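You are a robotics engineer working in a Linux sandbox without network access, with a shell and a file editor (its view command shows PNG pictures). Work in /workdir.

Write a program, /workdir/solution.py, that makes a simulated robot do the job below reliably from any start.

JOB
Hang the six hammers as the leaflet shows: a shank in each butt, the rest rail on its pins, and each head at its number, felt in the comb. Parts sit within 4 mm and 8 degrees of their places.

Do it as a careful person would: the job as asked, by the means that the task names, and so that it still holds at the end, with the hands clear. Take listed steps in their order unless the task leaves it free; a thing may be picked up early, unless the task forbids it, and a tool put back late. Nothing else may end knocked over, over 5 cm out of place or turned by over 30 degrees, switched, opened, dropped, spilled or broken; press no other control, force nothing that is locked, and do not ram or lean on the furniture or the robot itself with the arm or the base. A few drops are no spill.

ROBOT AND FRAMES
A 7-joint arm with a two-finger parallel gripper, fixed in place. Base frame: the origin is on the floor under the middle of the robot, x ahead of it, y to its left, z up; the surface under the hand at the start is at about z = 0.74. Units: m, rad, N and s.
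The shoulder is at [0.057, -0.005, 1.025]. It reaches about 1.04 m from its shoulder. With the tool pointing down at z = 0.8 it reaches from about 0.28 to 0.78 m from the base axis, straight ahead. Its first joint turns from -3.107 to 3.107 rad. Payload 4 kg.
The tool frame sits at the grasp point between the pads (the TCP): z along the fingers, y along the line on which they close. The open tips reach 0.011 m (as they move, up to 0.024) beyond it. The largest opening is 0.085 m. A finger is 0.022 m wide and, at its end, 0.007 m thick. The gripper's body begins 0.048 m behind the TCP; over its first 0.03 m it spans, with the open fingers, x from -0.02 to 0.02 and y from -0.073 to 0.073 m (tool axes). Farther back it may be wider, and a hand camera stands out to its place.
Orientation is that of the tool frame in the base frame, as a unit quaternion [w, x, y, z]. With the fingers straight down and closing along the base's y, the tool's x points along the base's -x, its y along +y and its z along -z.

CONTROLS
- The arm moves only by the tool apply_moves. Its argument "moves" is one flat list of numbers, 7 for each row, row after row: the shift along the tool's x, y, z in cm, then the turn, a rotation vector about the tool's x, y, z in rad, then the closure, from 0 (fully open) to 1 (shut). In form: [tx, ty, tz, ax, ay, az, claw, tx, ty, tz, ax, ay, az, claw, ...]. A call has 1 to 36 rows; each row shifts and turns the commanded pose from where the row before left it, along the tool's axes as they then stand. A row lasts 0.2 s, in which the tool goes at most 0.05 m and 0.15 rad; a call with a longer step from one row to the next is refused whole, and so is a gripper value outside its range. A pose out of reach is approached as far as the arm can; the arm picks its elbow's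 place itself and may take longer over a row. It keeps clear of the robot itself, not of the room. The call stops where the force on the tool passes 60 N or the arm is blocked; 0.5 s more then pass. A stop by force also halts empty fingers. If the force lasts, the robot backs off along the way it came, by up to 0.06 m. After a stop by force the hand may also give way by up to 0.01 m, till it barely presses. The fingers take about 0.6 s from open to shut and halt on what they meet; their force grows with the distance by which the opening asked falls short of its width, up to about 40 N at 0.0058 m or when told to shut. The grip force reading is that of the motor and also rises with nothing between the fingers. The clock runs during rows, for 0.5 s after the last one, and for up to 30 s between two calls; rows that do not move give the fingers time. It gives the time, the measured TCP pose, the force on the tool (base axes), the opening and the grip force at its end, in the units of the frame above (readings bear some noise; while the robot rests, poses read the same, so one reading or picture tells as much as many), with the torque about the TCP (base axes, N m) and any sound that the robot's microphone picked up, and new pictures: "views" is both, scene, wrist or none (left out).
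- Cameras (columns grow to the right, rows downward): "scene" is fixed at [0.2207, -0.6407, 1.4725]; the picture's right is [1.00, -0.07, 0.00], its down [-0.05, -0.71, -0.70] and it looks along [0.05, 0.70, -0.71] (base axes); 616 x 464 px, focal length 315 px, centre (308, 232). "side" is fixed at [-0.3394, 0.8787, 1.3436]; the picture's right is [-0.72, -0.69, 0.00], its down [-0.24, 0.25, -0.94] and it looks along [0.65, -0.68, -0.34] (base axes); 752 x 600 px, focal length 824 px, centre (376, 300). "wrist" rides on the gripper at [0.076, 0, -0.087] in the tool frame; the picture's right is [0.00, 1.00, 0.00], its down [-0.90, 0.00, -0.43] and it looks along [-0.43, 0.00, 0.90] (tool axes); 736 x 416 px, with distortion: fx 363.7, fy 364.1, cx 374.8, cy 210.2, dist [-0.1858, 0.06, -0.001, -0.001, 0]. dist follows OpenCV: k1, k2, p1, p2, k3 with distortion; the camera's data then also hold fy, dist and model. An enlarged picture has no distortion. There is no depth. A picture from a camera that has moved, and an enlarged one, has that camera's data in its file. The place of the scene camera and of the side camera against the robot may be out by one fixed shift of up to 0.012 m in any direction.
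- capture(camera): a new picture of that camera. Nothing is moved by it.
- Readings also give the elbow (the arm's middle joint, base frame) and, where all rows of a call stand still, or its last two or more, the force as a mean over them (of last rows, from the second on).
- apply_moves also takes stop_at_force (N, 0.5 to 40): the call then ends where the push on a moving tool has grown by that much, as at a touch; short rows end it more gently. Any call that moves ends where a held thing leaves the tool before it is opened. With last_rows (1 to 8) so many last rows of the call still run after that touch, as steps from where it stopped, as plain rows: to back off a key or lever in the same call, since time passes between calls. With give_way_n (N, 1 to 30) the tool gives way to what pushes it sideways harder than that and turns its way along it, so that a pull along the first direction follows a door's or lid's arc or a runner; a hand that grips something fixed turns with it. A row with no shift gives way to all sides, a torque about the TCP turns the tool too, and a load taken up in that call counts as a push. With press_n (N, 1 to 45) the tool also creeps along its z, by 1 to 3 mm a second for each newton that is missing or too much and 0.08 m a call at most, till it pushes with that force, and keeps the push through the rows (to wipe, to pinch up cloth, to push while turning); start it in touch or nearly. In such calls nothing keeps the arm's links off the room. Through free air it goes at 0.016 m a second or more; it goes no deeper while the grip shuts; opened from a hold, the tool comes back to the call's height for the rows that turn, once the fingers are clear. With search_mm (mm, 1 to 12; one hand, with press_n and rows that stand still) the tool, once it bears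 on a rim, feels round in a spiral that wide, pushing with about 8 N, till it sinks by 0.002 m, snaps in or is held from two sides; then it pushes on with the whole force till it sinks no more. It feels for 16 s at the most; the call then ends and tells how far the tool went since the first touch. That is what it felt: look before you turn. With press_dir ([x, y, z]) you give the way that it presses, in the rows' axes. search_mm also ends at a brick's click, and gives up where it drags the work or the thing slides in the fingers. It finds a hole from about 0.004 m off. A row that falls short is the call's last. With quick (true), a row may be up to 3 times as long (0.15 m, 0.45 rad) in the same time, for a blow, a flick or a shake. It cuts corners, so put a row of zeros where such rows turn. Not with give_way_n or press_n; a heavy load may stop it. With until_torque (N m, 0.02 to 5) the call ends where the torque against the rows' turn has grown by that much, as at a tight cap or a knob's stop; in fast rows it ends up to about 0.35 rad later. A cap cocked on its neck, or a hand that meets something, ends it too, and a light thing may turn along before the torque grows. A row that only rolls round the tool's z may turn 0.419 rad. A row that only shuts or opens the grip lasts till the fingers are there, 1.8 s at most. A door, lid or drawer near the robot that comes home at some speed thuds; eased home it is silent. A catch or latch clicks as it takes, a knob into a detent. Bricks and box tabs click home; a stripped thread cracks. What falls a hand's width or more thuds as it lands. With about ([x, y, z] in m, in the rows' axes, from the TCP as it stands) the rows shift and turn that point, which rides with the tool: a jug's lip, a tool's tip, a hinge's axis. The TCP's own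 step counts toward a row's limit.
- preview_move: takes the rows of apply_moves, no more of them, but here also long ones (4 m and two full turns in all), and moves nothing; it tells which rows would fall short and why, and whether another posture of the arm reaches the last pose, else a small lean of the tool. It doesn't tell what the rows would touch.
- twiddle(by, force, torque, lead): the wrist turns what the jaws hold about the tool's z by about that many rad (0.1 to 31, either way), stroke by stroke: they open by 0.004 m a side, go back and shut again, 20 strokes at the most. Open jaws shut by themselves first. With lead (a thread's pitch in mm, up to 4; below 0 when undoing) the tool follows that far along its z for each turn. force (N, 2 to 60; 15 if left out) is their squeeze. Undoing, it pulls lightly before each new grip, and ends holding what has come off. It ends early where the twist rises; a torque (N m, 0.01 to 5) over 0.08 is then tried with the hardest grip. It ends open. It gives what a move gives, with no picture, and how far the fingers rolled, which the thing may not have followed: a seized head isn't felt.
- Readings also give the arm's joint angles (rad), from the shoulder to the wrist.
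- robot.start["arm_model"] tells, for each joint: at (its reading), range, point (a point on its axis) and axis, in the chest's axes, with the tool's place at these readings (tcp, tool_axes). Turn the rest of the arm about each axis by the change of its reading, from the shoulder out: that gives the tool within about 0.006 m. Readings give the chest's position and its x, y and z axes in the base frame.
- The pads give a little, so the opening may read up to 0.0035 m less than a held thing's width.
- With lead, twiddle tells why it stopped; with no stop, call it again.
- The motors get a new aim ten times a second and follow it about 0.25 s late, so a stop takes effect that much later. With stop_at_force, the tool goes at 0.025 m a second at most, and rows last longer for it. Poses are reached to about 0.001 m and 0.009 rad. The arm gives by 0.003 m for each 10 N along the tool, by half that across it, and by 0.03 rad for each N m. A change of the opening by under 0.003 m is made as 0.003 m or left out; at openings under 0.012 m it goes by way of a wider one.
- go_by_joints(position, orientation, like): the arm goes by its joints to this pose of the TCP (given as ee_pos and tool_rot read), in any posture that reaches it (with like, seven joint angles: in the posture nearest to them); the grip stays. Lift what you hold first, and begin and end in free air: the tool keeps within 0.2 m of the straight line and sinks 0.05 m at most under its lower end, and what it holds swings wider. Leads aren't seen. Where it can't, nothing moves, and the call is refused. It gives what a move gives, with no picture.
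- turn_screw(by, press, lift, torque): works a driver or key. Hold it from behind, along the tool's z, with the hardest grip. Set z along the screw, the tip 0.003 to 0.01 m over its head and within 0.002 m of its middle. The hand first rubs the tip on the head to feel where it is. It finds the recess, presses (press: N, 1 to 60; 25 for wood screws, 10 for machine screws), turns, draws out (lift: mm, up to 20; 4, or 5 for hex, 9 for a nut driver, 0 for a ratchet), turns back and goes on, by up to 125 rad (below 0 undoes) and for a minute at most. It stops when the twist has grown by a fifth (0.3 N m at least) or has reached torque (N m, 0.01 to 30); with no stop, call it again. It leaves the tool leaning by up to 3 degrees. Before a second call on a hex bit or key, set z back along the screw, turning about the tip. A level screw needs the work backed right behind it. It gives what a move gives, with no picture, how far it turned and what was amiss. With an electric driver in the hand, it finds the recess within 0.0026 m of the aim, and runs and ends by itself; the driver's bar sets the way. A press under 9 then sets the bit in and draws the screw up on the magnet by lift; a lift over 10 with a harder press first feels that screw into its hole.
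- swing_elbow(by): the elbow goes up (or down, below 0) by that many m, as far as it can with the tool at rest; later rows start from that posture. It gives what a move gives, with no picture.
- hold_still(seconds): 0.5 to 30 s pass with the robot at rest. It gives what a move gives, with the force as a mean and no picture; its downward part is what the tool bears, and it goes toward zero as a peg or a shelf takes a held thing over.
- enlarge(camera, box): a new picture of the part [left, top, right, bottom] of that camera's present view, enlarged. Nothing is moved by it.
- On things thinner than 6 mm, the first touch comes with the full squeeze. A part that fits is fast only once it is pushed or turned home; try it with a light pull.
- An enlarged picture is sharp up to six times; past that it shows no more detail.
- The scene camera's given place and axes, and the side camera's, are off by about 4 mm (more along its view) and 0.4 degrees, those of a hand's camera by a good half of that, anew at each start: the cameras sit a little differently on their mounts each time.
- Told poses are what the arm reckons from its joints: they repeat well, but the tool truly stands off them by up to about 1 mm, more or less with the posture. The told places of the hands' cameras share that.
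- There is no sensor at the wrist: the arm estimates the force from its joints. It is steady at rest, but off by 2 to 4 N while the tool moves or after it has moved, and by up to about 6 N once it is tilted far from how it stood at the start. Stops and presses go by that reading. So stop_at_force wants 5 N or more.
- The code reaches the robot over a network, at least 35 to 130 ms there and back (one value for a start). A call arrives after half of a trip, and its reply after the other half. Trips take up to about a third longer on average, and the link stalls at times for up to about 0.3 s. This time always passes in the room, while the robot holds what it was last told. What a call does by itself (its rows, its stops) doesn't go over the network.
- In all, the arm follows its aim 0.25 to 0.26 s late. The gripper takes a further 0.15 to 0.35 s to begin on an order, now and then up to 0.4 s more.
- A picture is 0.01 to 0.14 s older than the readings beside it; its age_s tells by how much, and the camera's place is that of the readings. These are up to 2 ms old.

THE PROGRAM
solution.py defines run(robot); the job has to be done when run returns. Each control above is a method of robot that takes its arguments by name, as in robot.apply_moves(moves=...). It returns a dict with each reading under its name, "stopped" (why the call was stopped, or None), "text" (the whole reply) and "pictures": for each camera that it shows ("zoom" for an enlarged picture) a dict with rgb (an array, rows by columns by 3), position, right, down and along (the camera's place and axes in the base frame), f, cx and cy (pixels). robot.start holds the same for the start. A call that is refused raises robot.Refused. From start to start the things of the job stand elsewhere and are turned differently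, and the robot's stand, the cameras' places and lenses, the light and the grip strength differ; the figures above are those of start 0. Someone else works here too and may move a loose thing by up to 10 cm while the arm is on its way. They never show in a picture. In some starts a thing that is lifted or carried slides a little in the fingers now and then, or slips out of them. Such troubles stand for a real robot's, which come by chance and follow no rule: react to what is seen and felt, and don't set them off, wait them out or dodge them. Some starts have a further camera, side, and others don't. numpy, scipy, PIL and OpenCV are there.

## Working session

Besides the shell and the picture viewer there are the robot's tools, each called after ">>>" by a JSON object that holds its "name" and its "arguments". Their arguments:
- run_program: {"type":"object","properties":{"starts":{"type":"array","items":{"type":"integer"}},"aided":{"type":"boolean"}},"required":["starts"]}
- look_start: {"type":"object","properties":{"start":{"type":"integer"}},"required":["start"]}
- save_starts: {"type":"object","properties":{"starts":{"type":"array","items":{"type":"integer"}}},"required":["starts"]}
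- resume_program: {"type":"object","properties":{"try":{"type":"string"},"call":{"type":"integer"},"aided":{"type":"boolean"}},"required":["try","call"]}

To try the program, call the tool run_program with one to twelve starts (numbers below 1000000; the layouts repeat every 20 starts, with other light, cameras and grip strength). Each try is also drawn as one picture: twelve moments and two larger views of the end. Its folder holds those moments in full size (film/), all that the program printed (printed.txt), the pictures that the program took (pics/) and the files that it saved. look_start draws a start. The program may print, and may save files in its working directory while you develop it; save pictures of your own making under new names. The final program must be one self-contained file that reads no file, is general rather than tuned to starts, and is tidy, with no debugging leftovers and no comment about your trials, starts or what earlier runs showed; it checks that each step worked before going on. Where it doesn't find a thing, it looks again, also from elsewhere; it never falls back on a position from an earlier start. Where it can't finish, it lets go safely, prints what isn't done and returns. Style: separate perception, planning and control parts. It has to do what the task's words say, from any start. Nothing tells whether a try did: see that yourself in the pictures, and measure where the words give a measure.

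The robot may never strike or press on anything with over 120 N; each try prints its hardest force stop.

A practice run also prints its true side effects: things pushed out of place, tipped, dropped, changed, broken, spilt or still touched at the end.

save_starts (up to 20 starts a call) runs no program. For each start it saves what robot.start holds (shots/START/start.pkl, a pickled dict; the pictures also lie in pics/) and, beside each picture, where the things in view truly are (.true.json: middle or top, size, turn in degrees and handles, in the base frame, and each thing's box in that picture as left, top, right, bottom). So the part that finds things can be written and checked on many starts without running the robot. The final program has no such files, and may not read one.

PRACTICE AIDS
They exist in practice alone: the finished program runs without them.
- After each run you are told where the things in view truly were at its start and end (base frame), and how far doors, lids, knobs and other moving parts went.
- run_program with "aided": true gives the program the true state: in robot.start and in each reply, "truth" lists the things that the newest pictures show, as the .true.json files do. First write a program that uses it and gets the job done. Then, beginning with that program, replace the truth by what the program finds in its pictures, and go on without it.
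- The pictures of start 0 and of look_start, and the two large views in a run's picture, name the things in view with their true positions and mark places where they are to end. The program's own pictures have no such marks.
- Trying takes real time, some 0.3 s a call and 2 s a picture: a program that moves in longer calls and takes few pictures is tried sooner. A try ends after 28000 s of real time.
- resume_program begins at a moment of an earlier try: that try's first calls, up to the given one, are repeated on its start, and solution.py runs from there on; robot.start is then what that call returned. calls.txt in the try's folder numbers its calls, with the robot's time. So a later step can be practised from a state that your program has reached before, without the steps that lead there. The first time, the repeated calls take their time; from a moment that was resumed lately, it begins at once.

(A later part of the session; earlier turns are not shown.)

```bash
cd /workdir; cat src/a_model.py src/b_vision.py
```

```text
"""Hang six piano hammers on their jig: the shanks, the rest rail, then the heads by number.

The parts of the program, in order: geometry, models of the things, perception (the models'
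edges are fitted to wrist pictures), planning (grips and waypoints), control, and the job.
Lengths are in mm and angles in rad; a pose is a 4 x 4 matrix.
"""
import collections
import contextlib
import functools
import itertools

import cv2
import numpy as np
from scipy.ndimage import gaussian_filter1d
from scipy.optimize import linear_sum_assignment
from scipy.spatial import ConvexHull
from scipy.spatial.transform import Rotation

# ======================================================================================
# Geometry
# ======================================================================================

X, Y, Z = np.eye(3)
ORIGIN = np.zeros(3)
DEGREE = np.pi / 180


def pose(offset=ORIGIN, rotvec=ORIGIN):
    matrix = np.eye(4)
    matrix[:3, :3] = Rotation.from_rotvec(rotvec).as_matrix()
    matrix[:3, 3] = offset
    return matrix


def shift(x=0.0, y=0.0, z=0.0):
    matrix = np.eye(4)
    matrix[:3, 3] = x, y, z
    return matrix


def turn(axis, angle, about=ORIGIN):
    return pose(about, np.multiply(axis, angle)) @ shift(*np.negative(about))


def inverse(matrix):
    return np.linalg.inv(matrix)


def mapped(matrix, points):
    return np.asarray(points, float) @ matrix[:3, :3].T + matrix[:3, 3]


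def rotvec_of(matrix):
    return Rotation.from_matrix(matrix[:3, :3]).as_rotvec()


def length(vector):
    return np.linalg.norm(vector, axis=-1)


def unit(vector):
    return vector / np.maximum(length(vector), 1e-9)[..., None]


def wrapped(angle):
    return (angle + np.pi) % (2 * np.pi) - np.pi


def heading_of(vector):
    return np.arctan2(vector[1], vector[0])


def angle_between(a, b):
    return np.arccos(np.clip(unit(a) @ unit(b), -1, 1))


def ramp(value, low, high):
    return np.clip((value - low) / (high - low), 0, 1)


# ======================================================================================
# Models. The x axis of jig, rack, heads and rail runs along the row from hammer 1 to 6;
# y points to the felt side. Jig, rack and stand have their origins on the table.
# ======================================================================================

TABLE_Z = 740.0
SLOT_X = 32.0 * (np.arange(6) - 2.5)
BORE_Y, BORE_MOUTH_Z, BORE_FLOOR_Z = -5.0, 90.0, 73.5
PIN_X, PIN_Y, PIN_TOP_Z, CHEEK_TOP_Z = 115.0, -20.75, 138.0, 118.0
SHANK_LENGTH, SHANK_RADIUS = 105.0, 2.75
STAND_HOLES = [(x, y) for y in (-24.0, 24.0) for x in (-40.0, 0.0, 40.0)]
STAND_TOP_Z, STAND_FLOOR_Z = 30.6, 10.0
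RACK_PEG_Y, RACK_HEAD_Z = -22.5, 40.2
TAIL_HALF, TAIL_END_Y, FELT_Y, FELT_TIP_Y, HUNG_HEAD_Z = 5.2, -12.0, 20.0, 65.0, 177.0
FELT_PROFILE = [(28.5, 0.77), (36.5, 0.935), (41.5, 0.98), (46.5, 0.95), (54.5, 0.745),
                (61.5, 0.39), (FELT_TIP_Y, 0)]
HEAD_MIDDLE_Y = (TAIL_END_Y + FELT_TIP_Y) / 2
RAIL_HALF_LENGTH, RAIL_HALF, RAIL_WIDTH, RAIL_MIDDLE_Y = 127.9, 8.0, 19.7, 1.9
PAD_LENGTH, PAD_HALF_WIDTH, PAD_THICKNESS, FULL_OPENING = 35.0, 11.0, 6.56, 85.2


class Shape:
    """A rigid model: points on its edges, the convex solids that fill it, coloured spots."""

    def __init__(self, spacing):
        self.spacing = spacing
        self.edges = np.zeros((0, 8))  # point, tangent, radius (of a rod's outline), weight
        self.solids = np.zeros((0, 14, 4))  # bounding planes, normals outward
        self.colour = "pale"  # of the solids that are added next
        self.blocks = []  # (colour, corners) of each solid
        self.spots = []  # (colour, height, points in plan) while it stands on the table
        self.core = []  # (colour, points) that show their colour however it lies
        self.spine = np.eye(4)  # a frame at its middle, with x along its length

    def _add(self, points, tangents, radius, weight=None):
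        weight = weight or min(1.0, np.sqrt(4 / len(points)))
        rest = np.tile([radius, weight], (len(points), 1))
        rows = np.hstack([points, np.broadcast_to(tangents, points.shape), rest])
        self.edges = np.vstack([self.edges, rows])

    def line(self, start, end, radius=0.0, weight=None):
        along = np.subtract(end, start, dtype=float)
        count = max(2, int(length(along) / self.spacing))
        parts = np.arange(1, count + 1) / (count + 1)
        self._add(start + np.outer(parts, along), unit(along), radius, weight)

    def path(self, corners):
        for start, end in zip(corners, corners[1:]):
            self.line(start, end)

    def loop(self, corners):
        self.path(corners + corners[:1])

    def ring(self, centre, radius, degrees=range(0, 360, 30), weight=None):
        angles = np.array(degrees) * DEGREE
        outward = np.column_stack([np.cos(angles), np.sin(angles), 0 * angles])
        self._add(centre + radius * outward, np.cross(Z, outward), 0.0, weight)

    def solid(self, corners):
        planes = np.unique(ConvexHull(np.array(corners, float)).equations.round(5), axis=0)
        padded = np.resize(planes, self.solids.shape[1:])
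        self.solids = np.concatenate([self.solids, padded[None]])
        self.blocks.append((self.colour, corners))

    def prism(self, x_range, profile):
        """A convex profile in (y, z), drawn out along x."""
        near, far = ([(x, y, z) for y, z in profile] for x in x_range)
        self.solid(near + far)
        self.loop(near)
        self.loop(far)
        for start, end in zip(near, far):
            self.line(start, end)

    def box(self, x_range, y_range, z_range):
        (y0, y1), (z0, z1) = y_range, z_range
        self.prism(x_range, [(y0, z0), (y1, z0), (y1, z1), (y0, z1)])

    def rod(self, x, y, z_range, radius):
        for side in (-radius, radius):
            self.line((x, y, z_range[0]), (x, y, z_range[1]), side)
        angles = np.arange(8) * np.pi / 4
        self.solid([(x + radius * np.cos(a), y + radius * np.sin(a), z)
                    for a in angles for z in z_range])

    def comb(self, half_length, y_range, z_range, floors):
        """A bar with a notch for each head."""
        (y0, y1), (z0, z1) = y_range, z_range
        ends = np.r_[-half_length, np.add.outer(SLOT_X, [-7.15, 7.15]).ravel(), half_length]
        for left, right in ends.reshape(-1, 2):
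            self.solid(lattice((left, right), y_range, z_range))
            self.loop([(left, y0, z1), (right, y0, z1), (right, y1, z1), (left, y1, z1)])
        for x, floor in zip(SLOT_X, floors):
            self.solid(lattice((x - 8, x + 8), y_range, (z0, floor)))
        for y in y_range:
            self.line((-half_length, y, z0), (half_length, y, z0))

    def paint(self, colour, z, xs, ys):
        self.spots.append((colour, z, lattice(xs, ys)))

    def dye(self, colour, *points):
        self.core.append((colour, np.vstack(points)))

    def surround(self, half_x, half_y):
        """The table that shows all round a thing that stands by itself."""
        self.paint("table", 0, np.linspace(-half_x, half_x, 9), (-half_y, half_y))
        self.paint("table", 0, (-half_x, half_x), np.linspace(-half_y, half_y, 7)[1:-1])


def both(half, centre=0.0):
    return centre - half, centre + half


def lattice(*coordinates):
    return np.array(list(itertools.product(*map(np.atleast_1d, coordinates))), float)


def jig_shape():
    shape = Shape(5.0)
    shape.box(both(139.7), both(74.7), (0, 23.2))
    for side in (-1, 1):
        cheek = both(4.5, side * PIN_X)
        shape.prism(cheek, [(-54.7, 23.2), (64.3, 23.2), (46.7, 117.9), (-31.9, 117.9)])
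        shape.prism(cheek, [(18.1, 117.9), (46.7, 117.9), (46.7, 174.9), (28.8, 174.9)])
        shape.rod(side * PIN_X, PIN_Y, (CHEEK_TOP_Z, PIN_TOP_Z - 3), 2.0)
    shape.box(both(110.5), (11.2, 32.9), (60, 81.9))
    shape.comb(110.5, (30.15, 45.25), (147.7, 175.9), 160.9 + 1.58 * np.arange(6))
    for x in SLOT_X:
        shape.box(both(6.0, x), (-11.9, 2.1), (75.3, 90.2))
        shape.ring((x, BORE_Y, 90.1), 4.0)
        shape.box(both(4.8, x), (-44.5, -36.1), (55, 76.0))
    shape.paint("pale", 23, np.linspace(-130, 130, 9), np.linspace(-66, 66, 5))
    shape.paint("pale", 82, np.linspace(-100, 100, 7), (22,))
    shape.paint("pale", 165, np.linspace(-104, 104, 14), (38,))
    shape.surround(155, 90)
    return shape


def stand_shape():
    shape = Shape(4.0)
    shape.colour = "dark"
    shape.box(both(59.8), both(44.8), (0, STAND_TOP_Z))
    shape.paint("dark", STAND_TOP_Z, np.linspace(-53, 53, 6), np.linspace(-38, 38, 5))
    shape.surround(78, 63)
    return shape


def rack_shape():
    shape = Shape(4.0)
    shape.comb(98.8, (12.3, 27.4), (19.0, 39.3), [24.0] * 6)
    shape.colour = "dark"
    shape.box(both(104.4), both(46.85), (0, 19.0))
    shape.paint("dark", 19, np.linspace(-96, 96, 13), (-41, -28, -15))
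    shape.paint("pale", 39, np.linspace(-96, 96, 7), (16, 23))
    shape.surround(120, 62)
    return shape


def shank_shape():
    """The origin is at the middle of the lower end; z runs along the shank."""
    shape = Shape(3.0)
    shape.rod(0, 0, (0.8, SHANK_LENGTH - 0.8), SHANK_RADIUS)
    shape.ring((0, 0, 0.8), SHANK_RADIUS)
    shape.ring((0, 0, SHANK_LENGTH - 0.8), SHANK_RADIUS)
    shape.dye("pale", lattice(0, 0, np.linspace(2, SHANK_LENGTH - 2, 15)))
    shape.spine = shift(z=SHANK_LENGTH / 2) @ turn(Y, -np.pi / 2)
    return shape


def held_shank_shape():
    """A shank as the camera, on its -y side, sees it in the fingers: its ends count the most."""
    shape = Shape(5.0)
    shape.rod(0, 0, (0.8, SHANK_LENGTH - 0.8), SHANK_RADIUS)
    shape.ring((0, 0, 0.8), SHANK_RADIUS, range(210, 331, 15), 1.0)
    shape.ring((0, 0, SHANK_LENGTH - 0.8), SHANK_RADIUS, range(30, 151, 15), 1.0)
    return shape


def felt_half(number):
    """Half the thickness of a head's felt; head 1 is the thickest."""
    return 16 - 1.6 * (number - 1)


def head_shape(number):
    """The origin is on the bore's axis, half way through the tail."""
    shape, half = Shape(2.0), felt_half(number)
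    shape.colour = "dark"
    shape.box(both(TAIL_HALF), (TAIL_END_Y, FELT_Y), both(TAIL_HALF))
    shape.colour = "white"
    upper = np.array([(FELT_Y, max(5.4, 0.39 * half))] + [(y, z * half) for y, z in FELT_PROFILE])
    felt = np.vstack([upper, upper[-2::-1] * (1, -1)])
    core = (felt[2:-2] - (FELT_Y, 0)) * (0.767, 0.6) + (FELT_Y, 0)
    for side in (-1, 1):
        shape.path([(side * 5.25, y, z) for y, z in felt])
        shape.path([(side * 5.05, y, z) for y, z in core])
    shape.solid([(x, y, side * z) for x in both(5.25) for side in (-1, 1)
                 for y, z in upper[[0, 1, 3, 5, 6, 7]]])
    shape.dye("white", [(0, y, z) for y, z in (felt[1:-1] - (FELT_Y, 0)) * (0.92, 0.85) + (FELT_Y, 0)])
    shape.dye("dark", lattice(0, np.linspace(TAIL_END_Y + 2, FELT_Y - 2, 5), 0))
    shape.spine = shift(y=HEAD_MIDDLE_Y) @ turn(Z, np.pi / 2)
    return shape


def held_head_shape(number):
    """A head as the wrist camera sees it in the fingers: the edges across it count the most."""
    shape = head_shape(number)
    for y, z in ((TAIL_END_Y, -TAIL_HALF), (TAIL_END_Y, TAIL_HALF), (FELT_Y, TAIL_HALF)):
        shape.line((-TAIL_HALF, y, z), (TAIL_HALF, y, z), weight=1.5)
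    return shape


def rail_shape():
    """The origin is at the middle of the wood; the holes run along z."""
    shape = Shape(4.0)
    shape.box(both(RAIL_HALF_LENGTH), both(7.9), both(RAIL_HALF))
    shape.colour = "green"
    shape.box(both(103.3), (7.9, 11.75), both(6.8))
    for x, z in itertools.product(both(PIN_X), both(RAIL_HALF)):
        shape.ring((x, 0, z), 2.25)
    shape.paint("pale", 12, np.linspace(-122, 122, 25), (-2, 2))
    shape.paint("table", 8, (-150, -144, -138, 138, 144, 150), (-3, 3))
    shape.surround(140, 30)
    shape.dye("pale", lattice(np.linspace(-124, 124, 9), -4, both(5)))
    shape.dye("green", lattice(np.linspace(-100, 100, 6), 10.3, both(5)))
    return shape


def fingertip_depth(opening):
    """How far the fingertips reach beyond the tool's origin."""
    return np.sqrt(57.15 ** 2 - (opening / 2 - 5.2) ** 2) - 33


def pads_shape(opening):
    """The edges of the finger pads that the wrist camera sees, in the tool frame."""
    shape = Shape(2.0)
    tip, x = fingertip_depth(opening) - 1, PAD_HALF_WIDTH
    for side in (-1, 1):
        inner, seam, outer = side * (opening / 2 + np.array([0, 1.58, PAD_THICKNESS]))
        for edge_x, y in ((-x, inner), (x, inner), (x, seam), (x, outer)):
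            shape.line((edge_x, y, tip - PAD_LENGTH), (edge_x, y, tip))
        shape.line((-x, inner, tip), (x, inner, tip))
        shape.line((x, inner, tip), (x, outer, tip))
        shape.line((x, seam, tip - PAD_LENGTH), (x, outer, tip - PAD_LENGTH))
    return shape


@functools.lru_cache(maxsize=None)
def gripper_shape(opening):
    """Fingers, linkage and palm in the tool frame."""
    shape = Shape(4.0)
    tip, inner = fingertip_depth(opening), opening / 2
    for side in (-1, 1):
        finger = [(inner, tip), (inner + 9, tip), (inner + 14, tip - 5), (inner + 14, tip - 42),
                  (inner, tip - 42)]
        link = [(inner + 2, tip - 42), (inner + 19, tip - 40), (inner + 29, tip - 48),
                (max(68, inner + 31), -68), (60, -90), (min(inner + 2, 12), -70)]
        shape.prism(both(PAD_HALF_WIDTH), [(side * y, z) for y, z in finger])
        shape.prism(both(20), [(side * y, z) for y, z in link])
    shape.box(both(20), both(38), (-78, -48))
    return shape


def wrist_shape():
    """What stands behind the palm, the camera included, in the tool frame."""
    shape = Shape(10.0)
    shape.box(both(40), both(40), (-150, -72))
    shape.box((-62, -40), both(22), (-125, -80))
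    shape.box((58, 98), both(18), (-120, -76))
    shape.box(both(50), both(50), (-350, -150))
    return shape


class Thing:
    """A shape at a pose, which is kept relative to whatever carries the thing."""

    def __init__(self, name, shape, local=None, carrier=None):
        self.name, self.shape, self.carrier = name, shape, carrier
        self.local = np.eye(4) if local is None else local

    @property
    def pose(self):
        return self.local if self.carrier is None else self.carrier.pose @ self.local

    @pose.setter
    def pose(self, value):
        self.local = value if self.carrier is None else inverse(self.carrier.pose) @ value

    def hand_to(self, carrier):
        current = self.pose
        self.carrier = carrier
        self.pose = current

    def at(self, where):
        return Thing(self.name, self.shape, where)

    def points(self):
        return mapped(self.pose, self.shape.edges[:, :3])

    def distance_to(self, points):
        """A lower bound of each point's distance from the thing; negative inside."""
        planes = self.shape.solids
        local = mapped(inverse(self.pose), points)
        heights = np.tensordot(local, planes[..., :3], (1, 2)) + planes[..., 3]
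        return heights.max(2).min(1)

    def hides(self, points, eye):
< truncated lines 386-466 >
...     self.along = unit(view.project(self.points + tangents[shown]) - self.pixels)
        self.scale = length(self.across)

    def contrast(self, offsets):
        """At these offsets across each edge: the relative change of colour per pixel, and
        how nearly that change runs straight across."""
        track = self.pixels[:, None] + self.across[:, None] * offsets[:, None]
        back, middle, ahead = (self.view.sample(track + k * self.along[:, None])
                               for k in (-2, 0, 2))
        colour = (back + middle + ahead) / 3
        across = length(np.gradient(colour, offsets, axis=1)) / self.scale[:, None]
        lengthwise = length(ahead - back) / 4
        return across / (length(colour) + 50), ramp(lengthwise / (across + 1e-6), 0.6, 0.25)


class EdgeEvidence:
    """Where the pictures show edges near the model's, and how a small motion shifts those."""

    def __init__(self, outlines, frame, leeway):
        points = mapped(inverse(frame), np.vstack([o.points for o in outlines]))
        normals = np.vstack([o.normals for o in outlines]) @ frame[:3, :3]
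        self.weights = np.concatenate([o.weights for o in outlines])
        self.pixel = 1 / np.concatenate([o.scale for o in outlines])
        self.slack = np.concatenate([np.full(len(o.points), o.view.slack) for o in outlines])
        self.jacobian = np.hstack([normals, np.cross(points, normals)])
        self.travel = np.percentile(length(self.jacobian * leeway), 90)
        fine, coarse = np.percentile(self.pixel, (25, 75))
        span = 1.2 * self.travel + max(1.5, 4 * coarse)
        self.offsets = np.linspace(-span, span, int(min(4 * span / fine, 300)))
        self.step = self.offsets[1] - self.offsets[0]
        contrast, straight = np.hstack([o.contrast(self.offsets) for o in outlines
                                        if len(o.points)])
        before, after = np.roll(contrast, 1, 1), np.roll(contrast, -1, 1)
        is_peak = (contrast > before) & (contrast >= after)
        is_peak[:, [0, -1]] = False
        self.peaks = contrast * is_peak * straight
        self.strength = self.peaks ** 2 / (self.peaks ** 2 + 0.03 ** 2)
        curve = np.minimum(before - 2 * contrast + after, -1e-9)
        self.places = self.offsets + is_peak * self.step * (before - after) / (2 * curve)

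    def support(self, motions):
        """For each motion, about how many edge points it lays on edges of the picture."""
        blur = max(self.travel / 12, np.median(self.pixel)) / self.step
        presence = np.minimum(2.5 * blur * gaussian_filter1d(self.strength, blur), 1)
        index = np.rint((motions @ self.jacobian.T - self.offsets[0]) / self.step).astype(int)
        rows = np.arange(len(presence))
        return presence[rows, index.clip(0, len(self.offsets) - 1)] @ self.weights

    def nearest(self, motion, band):
        """For each point the offset of its edge from the moved model, and its strength."""
        rows = np.arange(len(self.peaks))[:, None]
        expected = (self.jacobian @ motion)[:, None]
        half = int(2.5 * np.percentile(band, 75) / self.step) + 2
        near = np.rint((expected - self.offsets[0]) / self.step).astype(int)
        near = (near + np.arange(-half, half + 1)).clip(0, len(self.offsets) - 1)
        miss = self.places[rows, near] - expected
        merit = np.sqrt(self.peaks[rows, near]) * np.exp(-0.5 * (miss / band[:, None]) ** 2)
        choice = merit.argmax(1)[:, None]
        return miss[rows, choice][:, 0], self.strength[rows, near[rows, choice]][:, 0]

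    def refine(self, motion, so_far, doubt, tolerance):
        """Robust least squares on the nearest edges, held back by the doubt.

        Returns the motion and the weight of the edge points that it fits.
        """
        noise = np.hypot(tolerance + self.slack, 0.5 * self.pixel)
        for band in (4.0, 3.0, 2.0, 1.5, 1.5):
            miss, strength = self.nearest(motion, band * noise)
            weights = self.weights * strength / ((1 + (miss / (band * noise)) ** 2) * noise) ** 2
            normal = self.jacobian.T @ (self.jacobian * weights[:, None]) + np.diag(doubt ** -2.0)
            pull = self.jacobian.T @ (weights * miss) - (so_far + motion) / doubt ** 2
            motion = motion + np.linalg.solve(normal, pull)
        return motion, self.weights @ (strength * np.exp(-0.25 * (miss / noise) ** 2))


def fit(things, views, scenery, doubt, axes=None, tolerance=0.25):
    """Fit things that move as one to the views.

    doubt holds the standard deviations of three shifts and three turns in the frame `axes`, or
    else in that of the first thing. Returns the first thing's fitted pose and the share of the
    visible model edges that the pictures bear out.
    """
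    doubt, start = np.asarray(doubt, float), things[0].pose if axes is None else axes
    others = [thing for thing in scenery if thing not in things]
    scatter = np.random.default_rng(0).uniform(-1, 1, (4000, 6))
    total, frame, share = np.zeros(6), start, 0.0

    def strain(motion):
        return 0.5 * (((total + motion) / doubt) ** 2).sum(-1)

    for spread in (2.0, 0.8, 0.0):
        placed = [thing.at(frame @ inverse(start) @ thing.pose) for thing in things]
        outlines = [Outline(placed, view, others) for view in views]
        if sum(len(outline.points) for outline in outlines) < 12:
            return things[0].pose, 0.0
        evidence = EdgeEvidence(outlines, frame, spread * doubt)
        seeds = [np.zeros(6)]
        if spread:
            motions = scatter * spread * doubt
            seeds += list(motions[np.argsort(strain(motions) - evidence.support(motions))[:8]])
        refined = [evidence.refine(seed, total, doubt, tolerance) for seed in seeds]
        motion, fitted = max(refined, key=lambda result: result[1] - strain(result[0]))
        total, share = total + motion, fitted / evidence.weights.sum()
        frame = start @ pose(total[:3], total[3:])
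    return frame @ inverse(start) @ things[0].pose, float(share)


# ---- Finding things by colour --------------------------------------------------------

def tones(image):
    """Warmth, greenness and lightness, on a logarithmic scale."""
    red, green, blue = np.moveaxis(np.log(np.maximum(image, 0) + 6), -1, 0)
    return np.stack([red - blue, green - (red + blue) / 2, (red + green + blue) / 3], -1)


def table_tone(view):
    """The table is the coolest large surface in a wide view."""
    values = tones(view.image).reshape(-1, 3)
    values = values[values[:, 2] > np.percentile(values[:, 2], 30)]
    return np.median(values[values[:, 0] < np.percentile(values[:, 0], 20)], axis=0)


def colour_maps(view, table):
    """For each colour of the models, how well each pixel matches it, from 0 to 1."""
    warmth, green, light = np.moveaxis(tones(view.image) - table, -1, 0)
    cool = ramp(np.abs(warmth), 0.2, 0.08)
    if (cool > 0.9).mean() > 0.05:
        light = light - np.median(light[cool > 0.9])
    warm = ramp(warmth, 0.15, 0.28)
    maps = {
        "table": cool * ramp(light, 0.45, 0.3),
        "pale": warm * ramp(green, 0.01, 0.035) * ramp(light, -0.9, -0.4),
        "dark": warm * ramp(green, 0.0, -0.025),
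        "white": ramp(warmth, 0.35, 0.25) * ramp(light, 0.2, 0.4),
        "green": ramp(green - 0.3 * warmth, 0.08, 0.2),
    }
    return {name: values.astype(np.float32) for name, values in maps.items()}


def likely_places(shape, view, table, count, cell=5.0):
    """Poses on the table at which the shape's coloured spots match the view, with their
    scores (1 at the most), the best first."""
    xs, ys = np.arange(-100, 1150, cell), np.arange(-850, 850, cell)
    plan = np.stack(np.meshgrid(xs, ys, indexing="ij"), -1)
    maps, margin, layers = colour_maps(view, table), 40, []
    for colour, z, spots in shape.spots:
        points = np.dstack([plan, np.full(plan.shape[:2], TABLE_Z + z)])
        shown = view.shows(points.reshape(-1, 3)).reshape(plan.shape[:2])
        match = (2 * view.sample(view.project(points), maps[colour]).clip(0, 1) - 1) * shown
        layers.append((cv2.GaussianBlur(match, (0, 0), 0.8), spots))
    rows, columns = len(xs) - 2 * margin, len(ys) - 2 * margin
    yaws = np.arange(0, 360, 4) * DEGREE
    scores = np.zeros((len(yaws), rows, columns), np.float32)
    for score, yaw in zip(scores, yaws):
        for match, spots in layers:
            for i, j in np.rint(spots @ turn(Z, yaw)[:2, :2].T / cell).astype(int) + margin:
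                score += match[i:i + rows, j:j + columns]
    best = scores.max(0) / sum(len(spots) for _, spots in layers)
    best_yaw, places = scores.argmax(0), []
    for _ in range(count):
        i, j = np.unravel_index(best.argmax(), best.shape)
        place = pose((xs[i + margin], ys[j + margin], TABLE_Z), Z * yaws[best_yaw[i, j]])
        places.append((place, float(best[i, j])))
        best[max(i - 12, 0):i + 13, max(j - 12, 0):j + 13] = -np.inf
    return places


def unexplained(match, view, colour, scenery):
    """A colour's map, left undecided where the view shows a known thing of that colour."""
    known = np.zeros(match.shape, np.uint8)
    for thing in scenery:
        for corners in (corners for tint, corners in thing.shape.blocks if tint == colour):
            pixels = view.project(mapped(thing.pose, corners)).astype(np.int32)
            cv2.fillConvexPoly(known, cv2.convexHull(pixels), 1)
    match = np.where(cv2.dilate(known, np.ones((7, 7))), np.minimum(match, 0.3), match)
    match[[0, -1]] = match[:, [0, -1]] = 0
    return cv2.GaussianBlur(match, (0, 0), 1.0)


class ColourEvidence:
    """Where several views show the colours of a part that may lie anyhow."""

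    def __init__(self, shape, views, table, scenery):
        self.shape, self.views = shape, views
        self.core = [(colour, mapped(inverse(shape.spine), points)) for colour, points in shape.core]
        maps = [colour_maps(view, table) for view in views]
        self.maps = {colour: [unexplained(layers[colour], view, colour, scenery)
                              for view, layers in zip(views, maps)] for colour, _ in self.core}

    def match(self, colour, points):
        return np.mean([view.sample(view.project(points), layer)
                        for view, layer in zip(self.views, self.maps[colour])], 0)

    def score(self, middles, rotations):
        """How well the colours match at each of many poses of the part's spine, from 0 to 1."""
        total = 0
        for colour, points in self.core:
            placed = points @ np.swapaxes(rotations, 1, 2) + middles[:, None]
            total += (self.match(colour, placed) * (placed[..., 2] > TABLE_Z)).mean(1)
        return total / len(self.core)

    def score_at(self, where):
        spine = where @ self.shape.spine
        return self.score(spine[None, :3, 3], spine[None, :3, :3])[0]

    def likely_poses(self, near, count):
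        """Poses within a hand's span of a point, found by climbing from matching spots."""
        random = np.random.default_rng(0)
        colour, marks = self.core[0]
        spots = random.uniform((-240, -240, 0), (240, 240, 1), (700, 700, 3))
        spots[..., 2] = 200 * spots[..., 2] ** 2.5
        spots += (*near[:2], TABLE_Z + 2)
        spots = spots.reshape(-1, 3)[np.argsort(-self.match(colour, spots).ravel())[:6000]]
        spots = spots[np.sort(np.unique(np.rint(spots / 15), axis=0, return_index=True)[1])[:160]]

        def rotations(angles):
            return Rotation.from_euler("ZYX", angles.reshape(-1, 3)).as_matrix()

        angles = random.uniform(-1, 1, (len(spots), 150, 3)) ** (1, 3, 1) * (3.2, 1.6, 3.2)
        anchors = rotations(angles) @ random.choice(marks, angles.size // 3)[..., None]
        states = np.dstack([spots[:, None] - anchors.reshape(angles.shape), angles])
        swing = 2.5 / marks[:, 0].max()
        for spread in (3, 2, 2, 1.5, 1, 1, 0.7, 0.5, 0.4, 0.3):
            scores = self.score(states[..., :3].reshape(-1, 3), rotations(states[..., 3:]))
            scores = scores.reshape(len(spots), -1)
            best = states[np.arange(len(spots)), scores.argmax(1)]
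            steps = random.normal(size=(len(spots), 40, 6)) * (5, 1.5, 2, swing, swing, 0.3)
            steps[..., :3] = steps[..., :3] @ np.swapaxes(rotations(best[:, 3:]), 1, 2)
            states = best[:, None] + spread * steps * np.linspace(0, 1, 40)[:, None]
        found, centres = [], np.array([points.mean(0) for _, points in self.core])
        for state in best[np.argsort(-scores.max(1))]:
            spine = pose(state[:3], Rotation.from_euler("ZYX", state[3:]).as_rotvec())
            if all(length(mapped(spine - other, centres)).max() > 20 for other in found):
                found.append(spine)
        return [spine @ inverse(self.shape.spine) for spine in found[:count]]


# ---- Reading the heads' numbers ------------------------------------------------------

def glyph(ink):
    """The ink of one digit, cropped, brought to a common size and to unit contrast."""
    ys, xs = np.nonzero(ink > (ink.max() + np.median(ink)) / 2)
    if len(ys) == 0:
        return np.zeros(16 * 24)
    crop = ink[ys.min():ys.max() + 1, xs.min():xs.max() + 1].astype(np.float32)
    small = cv2.GaussianBlur(cv2.resize(crop, (16, 24), interpolation=cv2.INTER_AREA), (0, 0), 1)
    return unit((small - small.mean()).ravel())


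def drawn_digit(number):
    sheet = np.zeros((120, 100), np.uint8)
    cv2.putText(sheet, str(number), (15, 95), cv2.FONT_HERSHEY_SIMPLEX, 3, 255, 13)
    if number == 1:
        cv2.line(sheet, (30, 95), (66, 95), 255, 11)
    return glyph(sheet)


def read_numbers(view, head_poses):
    """The number on each head's tail, and the likeness of the least clear one to its digit."""
    xs, ys = np.meshgrid(np.linspace(-4.4, 4.4, 36), np.linspace(15, -4, 76))
    patch = np.dstack([xs, ys, np.full(xs.shape, TAIL_HALF)])
    seen = [glyph(view.sample(view.project(mapped(where, patch)))[..., 2]) for where in head_poses]
    likeness = np.array(seen) @ np.array([drawn_digit(number) for number in range(1, 7)]).T
    rows, columns = linear_sum_assignment(-likeness)
    return [int(column) + 1 for column in columns], likeness[rows, columns].min()



def number_side_up(views, where, scenery):
    """Of a head's pose and its mirror image, the one whose z side bears the white number."""
    xs, ys = np.meshgrid(np.linspace(-3, 3, 14), np.linspace(-2, 14, 36))
    patch = np.dstack([xs, ys, np.full(xs.shape, TAIL_HALF)])

    def evidence(face):
        points, total = mapped(face, patch), 0.0
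        for view in views:
            facing = unit(view.eye - face[:3, 3]) @ face[:3, 2]
            if facing > 0.2 and view.shows(points.reshape(-1, 3), scenery).mean() > 0.9:
                low, high = np.percentile(view.sample(view.project(points))[..., 2], (35, 95))
                total += facing * np.clip(high / (low + 5) - 1.5, -0.5, 0.5)
        return total

    return max(where, where @ turn(Y, np.pi), key=evidence)
```

```bash
cd /workdir; sed -n 380,395p src/a_model.py; sed -n 1,75p src/b_vision.py; cat src/c_bench.py
```

```text
        planes = self.shape.solids
        local = mapped(inverse(self.pose), points)
        heights = np.tensordot(local, planes[..., :3], (1, 2)) + planes[..., 3]
        return heights.max(2).min(1)

    def hides(self, points, eye):
        """Which of the points cannot be seen from the eye for this thing."""
        planes, to_local = self.shape.solids, inverse(self.pose)
        local = mapped(to_local, points)
        height = np.tensordot(local, planes[..., :3], (1, 2)) + planes[..., 3] + 0.25
        rise = np.tensordot(mapped(to_local, eye) - local, planes[..., :3], (1, 2))
        crossing = -height / np.where(np.abs(rise) < 1e-9, 1e-9, rise)
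        enter = np.where(rise <= -1e-9, crossing, 0).max(2, initial=0)
        leave = np.where(rise > -1e-9, crossing, 1).min(2, initial=1)
        return (enter < leave).any(1)


# ======================================================================================
# Perception
# ======================================================================================

class View:
    """A picture with its camera's pose and lens, and the things that may block the sight."""

    def __init__(self, picture, camera, blockers=(), slack=0.0):
        self.image = cv2.GaussianBlur(picture["rgb"].astype(np.float32), (0, 0), 0.8)
        self.size = np.array(self.image.shape[1::-1])
        self.camera, self.slack = camera, slack  # slack: how far the camera's pose may be out
        self.focal = np.array([picture["f"], picture.get("fy", picture["f"])])
        self.centre = np.array([picture["cx"], picture["cy"]]) - 0.5
        self.distortion = picture.get("dist")
        self.blockers = list(blockers)

    @property
    def eye(self):
        return self.camera[:3, 3]

    def project(self, points):
        local = mapped(inverse(self.camera), points)
        flat = local[..., :2] / np.maximum(local[..., 2:], 1e-3)
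        if self.distortion is not None:
            k1, k2, p1, p2, k3 = self.distortion
            r2 = np.minimum((flat ** 2).sum(-1, keepdims=True), 3.0)
            radial = 1 + r2 * (k1 + r2 * (k2 + r2 * k3)) + 2 * (flat @ (p2, p1))[..., None]
            flat = flat * radial + r2 * (p2, p1)
        return flat * self.focal + self.centre

    def shows(self, points, scenery=()):
        pixels = self.project(points)
        shown = ((pixels > 5) & (pixels < self.size - 6)).all(1)
        for thing in [*self.blockers, *scenery]:
            if shown.any() and len(thing.shape.solids):
                shown[shown] = ~thing.hides(points[shown], self.eye)
        return shown

    def sample(self, pixels, image=None):
        """The picture at a two-dimensional array of pixel positions."""
        pixels = pixels.astype(np.float32)
        source = self.image if image is None else image
        return cv2.remap(source, pixels[..., 0], pixels[..., 1], cv2.INTER_CUBIC,
                         borderMode=cv2.BORDER_REPLICATE)


def told_camera(picture):
    axes = np.column_stack([picture["right"], picture["down"], picture["along"]])
    return pose(1000 * np.array(picture["position"]), Rotation.from_matrix(axes).as_rotvec())


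# ---- Fitting a model's edges to pictures ---------------------------------------------

class Outline:
    """The visible edge points of some things in one view."""

    def __init__(self, things, view, scenery):
        edges = np.vstack([thing.shape.edges for thing in things])
        points = np.vstack([thing.points() for thing in things])
        tangents = np.vstack([thing.shape.edges[:, 3:6] @ thing.pose[:3, :3].T
                              for thing in things])
        normals = np.cross(tangents, unit(points - view.eye))
        points = points + unit(normals) * edges[:, 6:7]
        shown = length(normals) > 0.25
        shown[shown] = view.shows(points[shown], [*things, *scenery])
        self.view, self.points, self.weights = view, points[shown], edges[shown, 7]
        self.normals = unit(normals[shown])
        self.pixels = view.project(self.points)
        self.across = view.project(self.points + self.normals) - self.pixels
        self.along = unit(view.project(self.points + tangents[shown]) - self.pixels)
        self.scale = length(self.across)

    def contrast(self, offsets):
        """At these offsets across each edge: the relative change of colour per pixel, and

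# ---- What is known of the things on the table ----------------------------------------

STANDING_DOUBT = np.array([3, 3, 1.2, 0.004, 0.004, 0.015])
SPOTTED_DOUBT = np.array([7, 7, 1.5, 0.004, 0.004, 0.05])
CAMERA_DOUBT = np.array([9, 9, 9, 0.007, 0.007, 0.007])
GOOD_FIT, SURE_FIT = 0.42, 0.5

# How a part may shift in the fingers: slides (mm), swings (degrees), the doubt of a swing, and
# how much lower it may then hang (mm).
Play = collections.namedtuple("Play", "slides swings swing_doubt sag")
SHANK_PLAY = Play((0, 7, 14, 21, 28), (0,), 0.018, 20)
SLANTED_SHANK_PLAY = Play((0, 5), range(0, 41, 8), 0.06, 20)
HEAD_PLAY = Play((0, 6), range(0, 57, 8), 0.06, 58)
RAIL_PLAY = Play((0, 5), range(0, 21, 4), 0.03, 45)


class Part(Thing):
    """A thing that belongs on the jig."""

    def __init__(self, name, shape, play, local=None, carrier=None, held_shape=None):
        super().__init__(name, shape, local, carrier)
        self.play, self.free_shape, self.held_shape = play, shape, held_shape or shape
        self.seat = None  # its pose on the jig, in the jig's frame

    @property
    def spine(self):
        return self.pose @ self.free_shape.spine

    def hand_to(self, carrier, held=False):
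        super().hand_to(carrier)
        self.shape = self.held_shape if held else self.free_shape


class Bench:
    """The things of the job and their poses, kept up to date from pictures."""

    def __init__(self):
        self.jig = Thing("jig", jig_shape())
        self.stand = Thing("shank stand", stand_shape())
        self.rack = Thing("head rack", rack_shape())
        self.rail = Part("the rail", rail_shape(), RAIL_PLAY)
        self.shanks = [Part("shank", shank_shape(), SHANK_PLAY, shift(x, y, STAND_FLOOR_Z),
                            self.stand, held_shank_shape()) for x, y in STAND_HOLES]
        self.heads = [Part("head", head_shape(3), HEAD_PLAY, shift(x, RACK_PEG_Y, RACK_HEAD_Z),
                           self.rack) for x in SLOT_X]
        self.rail.seat = shift(0, PIN_Y, CHEEK_TOP_Z + RAIL_HALF)
        self.holders = [self.jig, self.stand, self.rack]
        self.everything = [*self.holders, self.rail, *self.shanks, *self.heads]
        self.missing = {*self.holders, self.rail}
        self.table = None

    def scenery(self):
        """The things whose places are known."""
        return [thing for thing in self.everything
                if thing not in self.missing and thing.carrier not in self.missing]

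    def besides(self, part):
        return [thing for thing in self.scenery() if thing is not part]

    def load_of(self, thing):
        return [part for part in self.everything if part.carrier is thing]

    def fit_standing(self, thing, view, doubt):
        """Fit a thing that stands on the table; a stand or rack is known by its load, too."""
        things = [thing] if thing is self.jig else [thing, *self.load_of(thing)]
        return fit(things, [view], self.scenery() + self.load_of(thing), doubt)

    def track(self, thing, view, least=GOOD_FIT):
        """Refine the pose of a thing that stands on the table; False if it is not there."""
        where, share = self.fit_standing(thing, view, STANDING_DOUBT)
        if share >= least:
            thing.pose = where
        return share >= least

    def guesses(self, thing, view):
        """Poses at which a wide view may show a thing that stands on the table, the best first."""
        if self.table is None:
            self.table = table_tone(view)
        fits, lift = [], shift(z=RAIL_HALF * (thing is self.rail))
        for place, score in likely_places(thing.shape, view, self.table, 3):
            for flip in (0, np.pi) if score > 0.45 else ():
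                thing.pose = place @ turn(Z, flip) @ lift
                fits.append(self.fit_standing(thing, view, SPOTTED_DOUBT))
        fits.sort(key=lambda result: -result[1])
        return [where for where, share in fits[:2] if share > 0.33]

    def register(self, view):
        """Correct the pose of a fixed camera by the jig; False if that does not show."""
        jig = self.jig
        seen, share = fit([jig], [view], self.scenery(), CAMERA_DOUBT, jig.pose @ shift(z=50))
        view.camera = jig.pose @ inverse(seen) @ view.camera
        return share >= GOOD_FIT

    def measure(self, part, views, doubt, about=ORIGIN):
        """Refine the pose of a part that has a little play; False if it is not there."""
        where, share = fit([part], views, self.scenery(), doubt, part.pose @ shift(*about), 0.15)
        if share >= 0.25:
            part.pose = where
        return share >= GOOD_FIT + 0.04

    def measure_hold(self, part, views):
        """Find how a part sits in the fingers, where its weight may have shifted it."""
        pads, scenery, play = part.carrier.pose @ shift(z=9), self.besides(part), part.play
        across, middle = pads[:3, 1], pads[:3, 3]
        down = unit(across * across[2] - Z)
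        swing_axis = across * np.sign(np.cross(Z, part.spine[:3, 3] - middle) @ across)
        fits = []
        for slide, swing in itertools.product(play.slides, play.swings):
            moved = shift(*slide * down) @ turn(swing_axis, swing * DEGREE, middle)
            shifted = part.at(moved @ part.pose)
            if not fits or shifted.distance_to([middle])[0] < 8:
                doubt = (0.8, 0.25, 2.5, 0.005, play.swing_doubt, 0.005)
                where, share = fit([shifted], views, scenery, doubt, moved @ pads, 0.15)
                fits.append((share - 0.08 * bool(fits), where))
        doubt = (0.3, 0.25, 0.4, 0.005, 0.3 * play.swing_doubt, 0.005)
        where, share = fit([part], views, scenery, doubt, pads, 0.15)
        share, part.pose = max([(share + 0.03, where), *fits], key=lambda result: result[0])
        return share

    def fit_loose(self, part, guess, views, colours):
        """Fit a loose part near a guess, whatever side is up: its pose, and a score of it."""
        spine, scenery = part.shape.spine, self.besides(part)
        swing = 8 / np.ptp(part.shape.edges[:, :3], axis=0).max()
        fits = []
        for roll in np.arange(1 if part in self.shanks else 8) * np.pi / 4:
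            frame = guess @ spine @ turn(X, roll)
            fits.append(fit([part.at(frame @ inverse(spine))], views, scenery,
                            (4, 2.5, 2.5, 0.22, swing, swing), frame))
        return max(fits, key=lambda result: result[1] + 0.3 * colours.score_at(result[0]))

    def loose_guesses(self, part, views, near):
        """Poses at which wide views may show a loose part, the best first."""
        colours = ColourEvidence(part.shape, views, self.table, self.besides(part))
        fits = [self.fit_loose(part, guess, views, colours)
                for guess in colours.likely_poses(near, 5)]
        fits.sort(key=lambda result: -result[1])
        return [where for where, share in fits[:3] if share > 0.33]

    def pin_down(self, part, views):
        """Measure a loose part in close views, right side up; False if it is not there."""
        colours = ColourEvidence(part.shape, views, self.table, self.besides(part))
        where, share = self.fit_loose(part, part.pose, views, colours)
        if part in self.heads:
            where = number_side_up(views, where, self.besides(part))
        elif where[2, 2] < 0:
            where = where @ turn(Y, np.pi, part.shape.spine[:3, 3])
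        height = part.at(where).points()[:, 2].min() - TABLE_Z
        part.pose = shift(z=-height * (height < 4)) @ where
        return share >= SURE_FIT and colours.score_at(where) > 0.2

    def room_in(self, view, part):
        """A test: does the view show bare table round these points of the part, and nothing
        unknown under these points of the hand?"""
        table = colour_maps(view, self.table)["table"]
        around = 25 * np.array([ORIGIN, X, -X, Y, -Y])

        def look_under(points):
            points = points * (1, 1, 0) + TABLE_Z * Z
            bare = view.sample(view.project(points[None]), table)[0] > 0.5
            bare |= part.hides(points, view.eye) | (part.distance_to(points) < 15)
            return bare, view.shows(points, self.besides(part))

        def test(part_points, hand_points):
            bare, shown = look_under((part_points[::5, None] + around).reshape(-1, 3))
            if (bare & shown).mean() < 0.98:
                return False
            bare, shown = look_under(hand_points[hand_points[:, 2] < TABLE_Z + 100][::5])
            return (bare | ~shown).mean() > 0.9

        return test

    def number_shanks(self):
        """Give the shanks their butts, the nearest to the robot first."""
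        self.shanks.sort(key=lambda shank: length(shank.pose[:2, 3]))
        for number, (shank, x) in enumerate(zip(self.shanks, SLOT_X), 1):
            shank.name, shank.seat = f"shank {number}", shift(x, BORE_Y, BORE_FLOOR_Z)

    def number_heads(self, view):
        """Read the numbers and sort the heads by them; False if they cannot be read."""
        numbers, likeness = read_numbers(view, [head.pose for head in self.heads])
        if likeness < 0.4:
            return False
        for head, number in zip(self.heads, numbers):
            head.name, head.seat = f"head {number}", shift(SLOT_X[number - 1], BORE_Y, HUNG_HEAD_Z)
            head.shape = head.free_shape = head_shape(number)
            head.held_shape = held_head_shape(number)
        self.heads.sort(key=lambda head: head.name)
        return True

    def face_rail(self, view):
        """Settle which side of the lying rail bears the green cloth; False if neither shows it."""
        green, scores = colour_maps(view, self.table)["green"], []
        xs, ys = np.meshgrid(np.linspace(-95, 95, 40), np.linspace(7, 15, 9))
        strip = np.dstack([xs, ys, np.full(xs.shape, 5.0)])
        options = [self.rail.pose @ turn(Z, flip) for flip in (0, np.pi)]
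        for where in options:
            scores.append(view.sample(view.project(mapped(where, strip)), green).max(0).mean())
        self.rail.pose = options[int(np.argmax(scores))]
        return max(scores) > 0.3 + min(scores) and self.track(self.rail, view)

    def seat(self, part, lift=0.0):
        return self.jig.pose @ shift(z=lift) @ part.seat

    def is_home(self, part):
        """Whether a part was last seen at its place on the jig."""
        seat = self.seat(part) @ part.free_shape.spine
        offset = part.spine[:3, 3] - seat[:3, 3]
        tilt = max(angle_between(part.spine[:3, 0], seat[:3, 0]), angle_between(part.pose[:3, 2], Z))
        return (part not in self.missing and length(offset) < 4 and abs(offset[2]) < 3
                and tilt < 6 * DEGREE)
```

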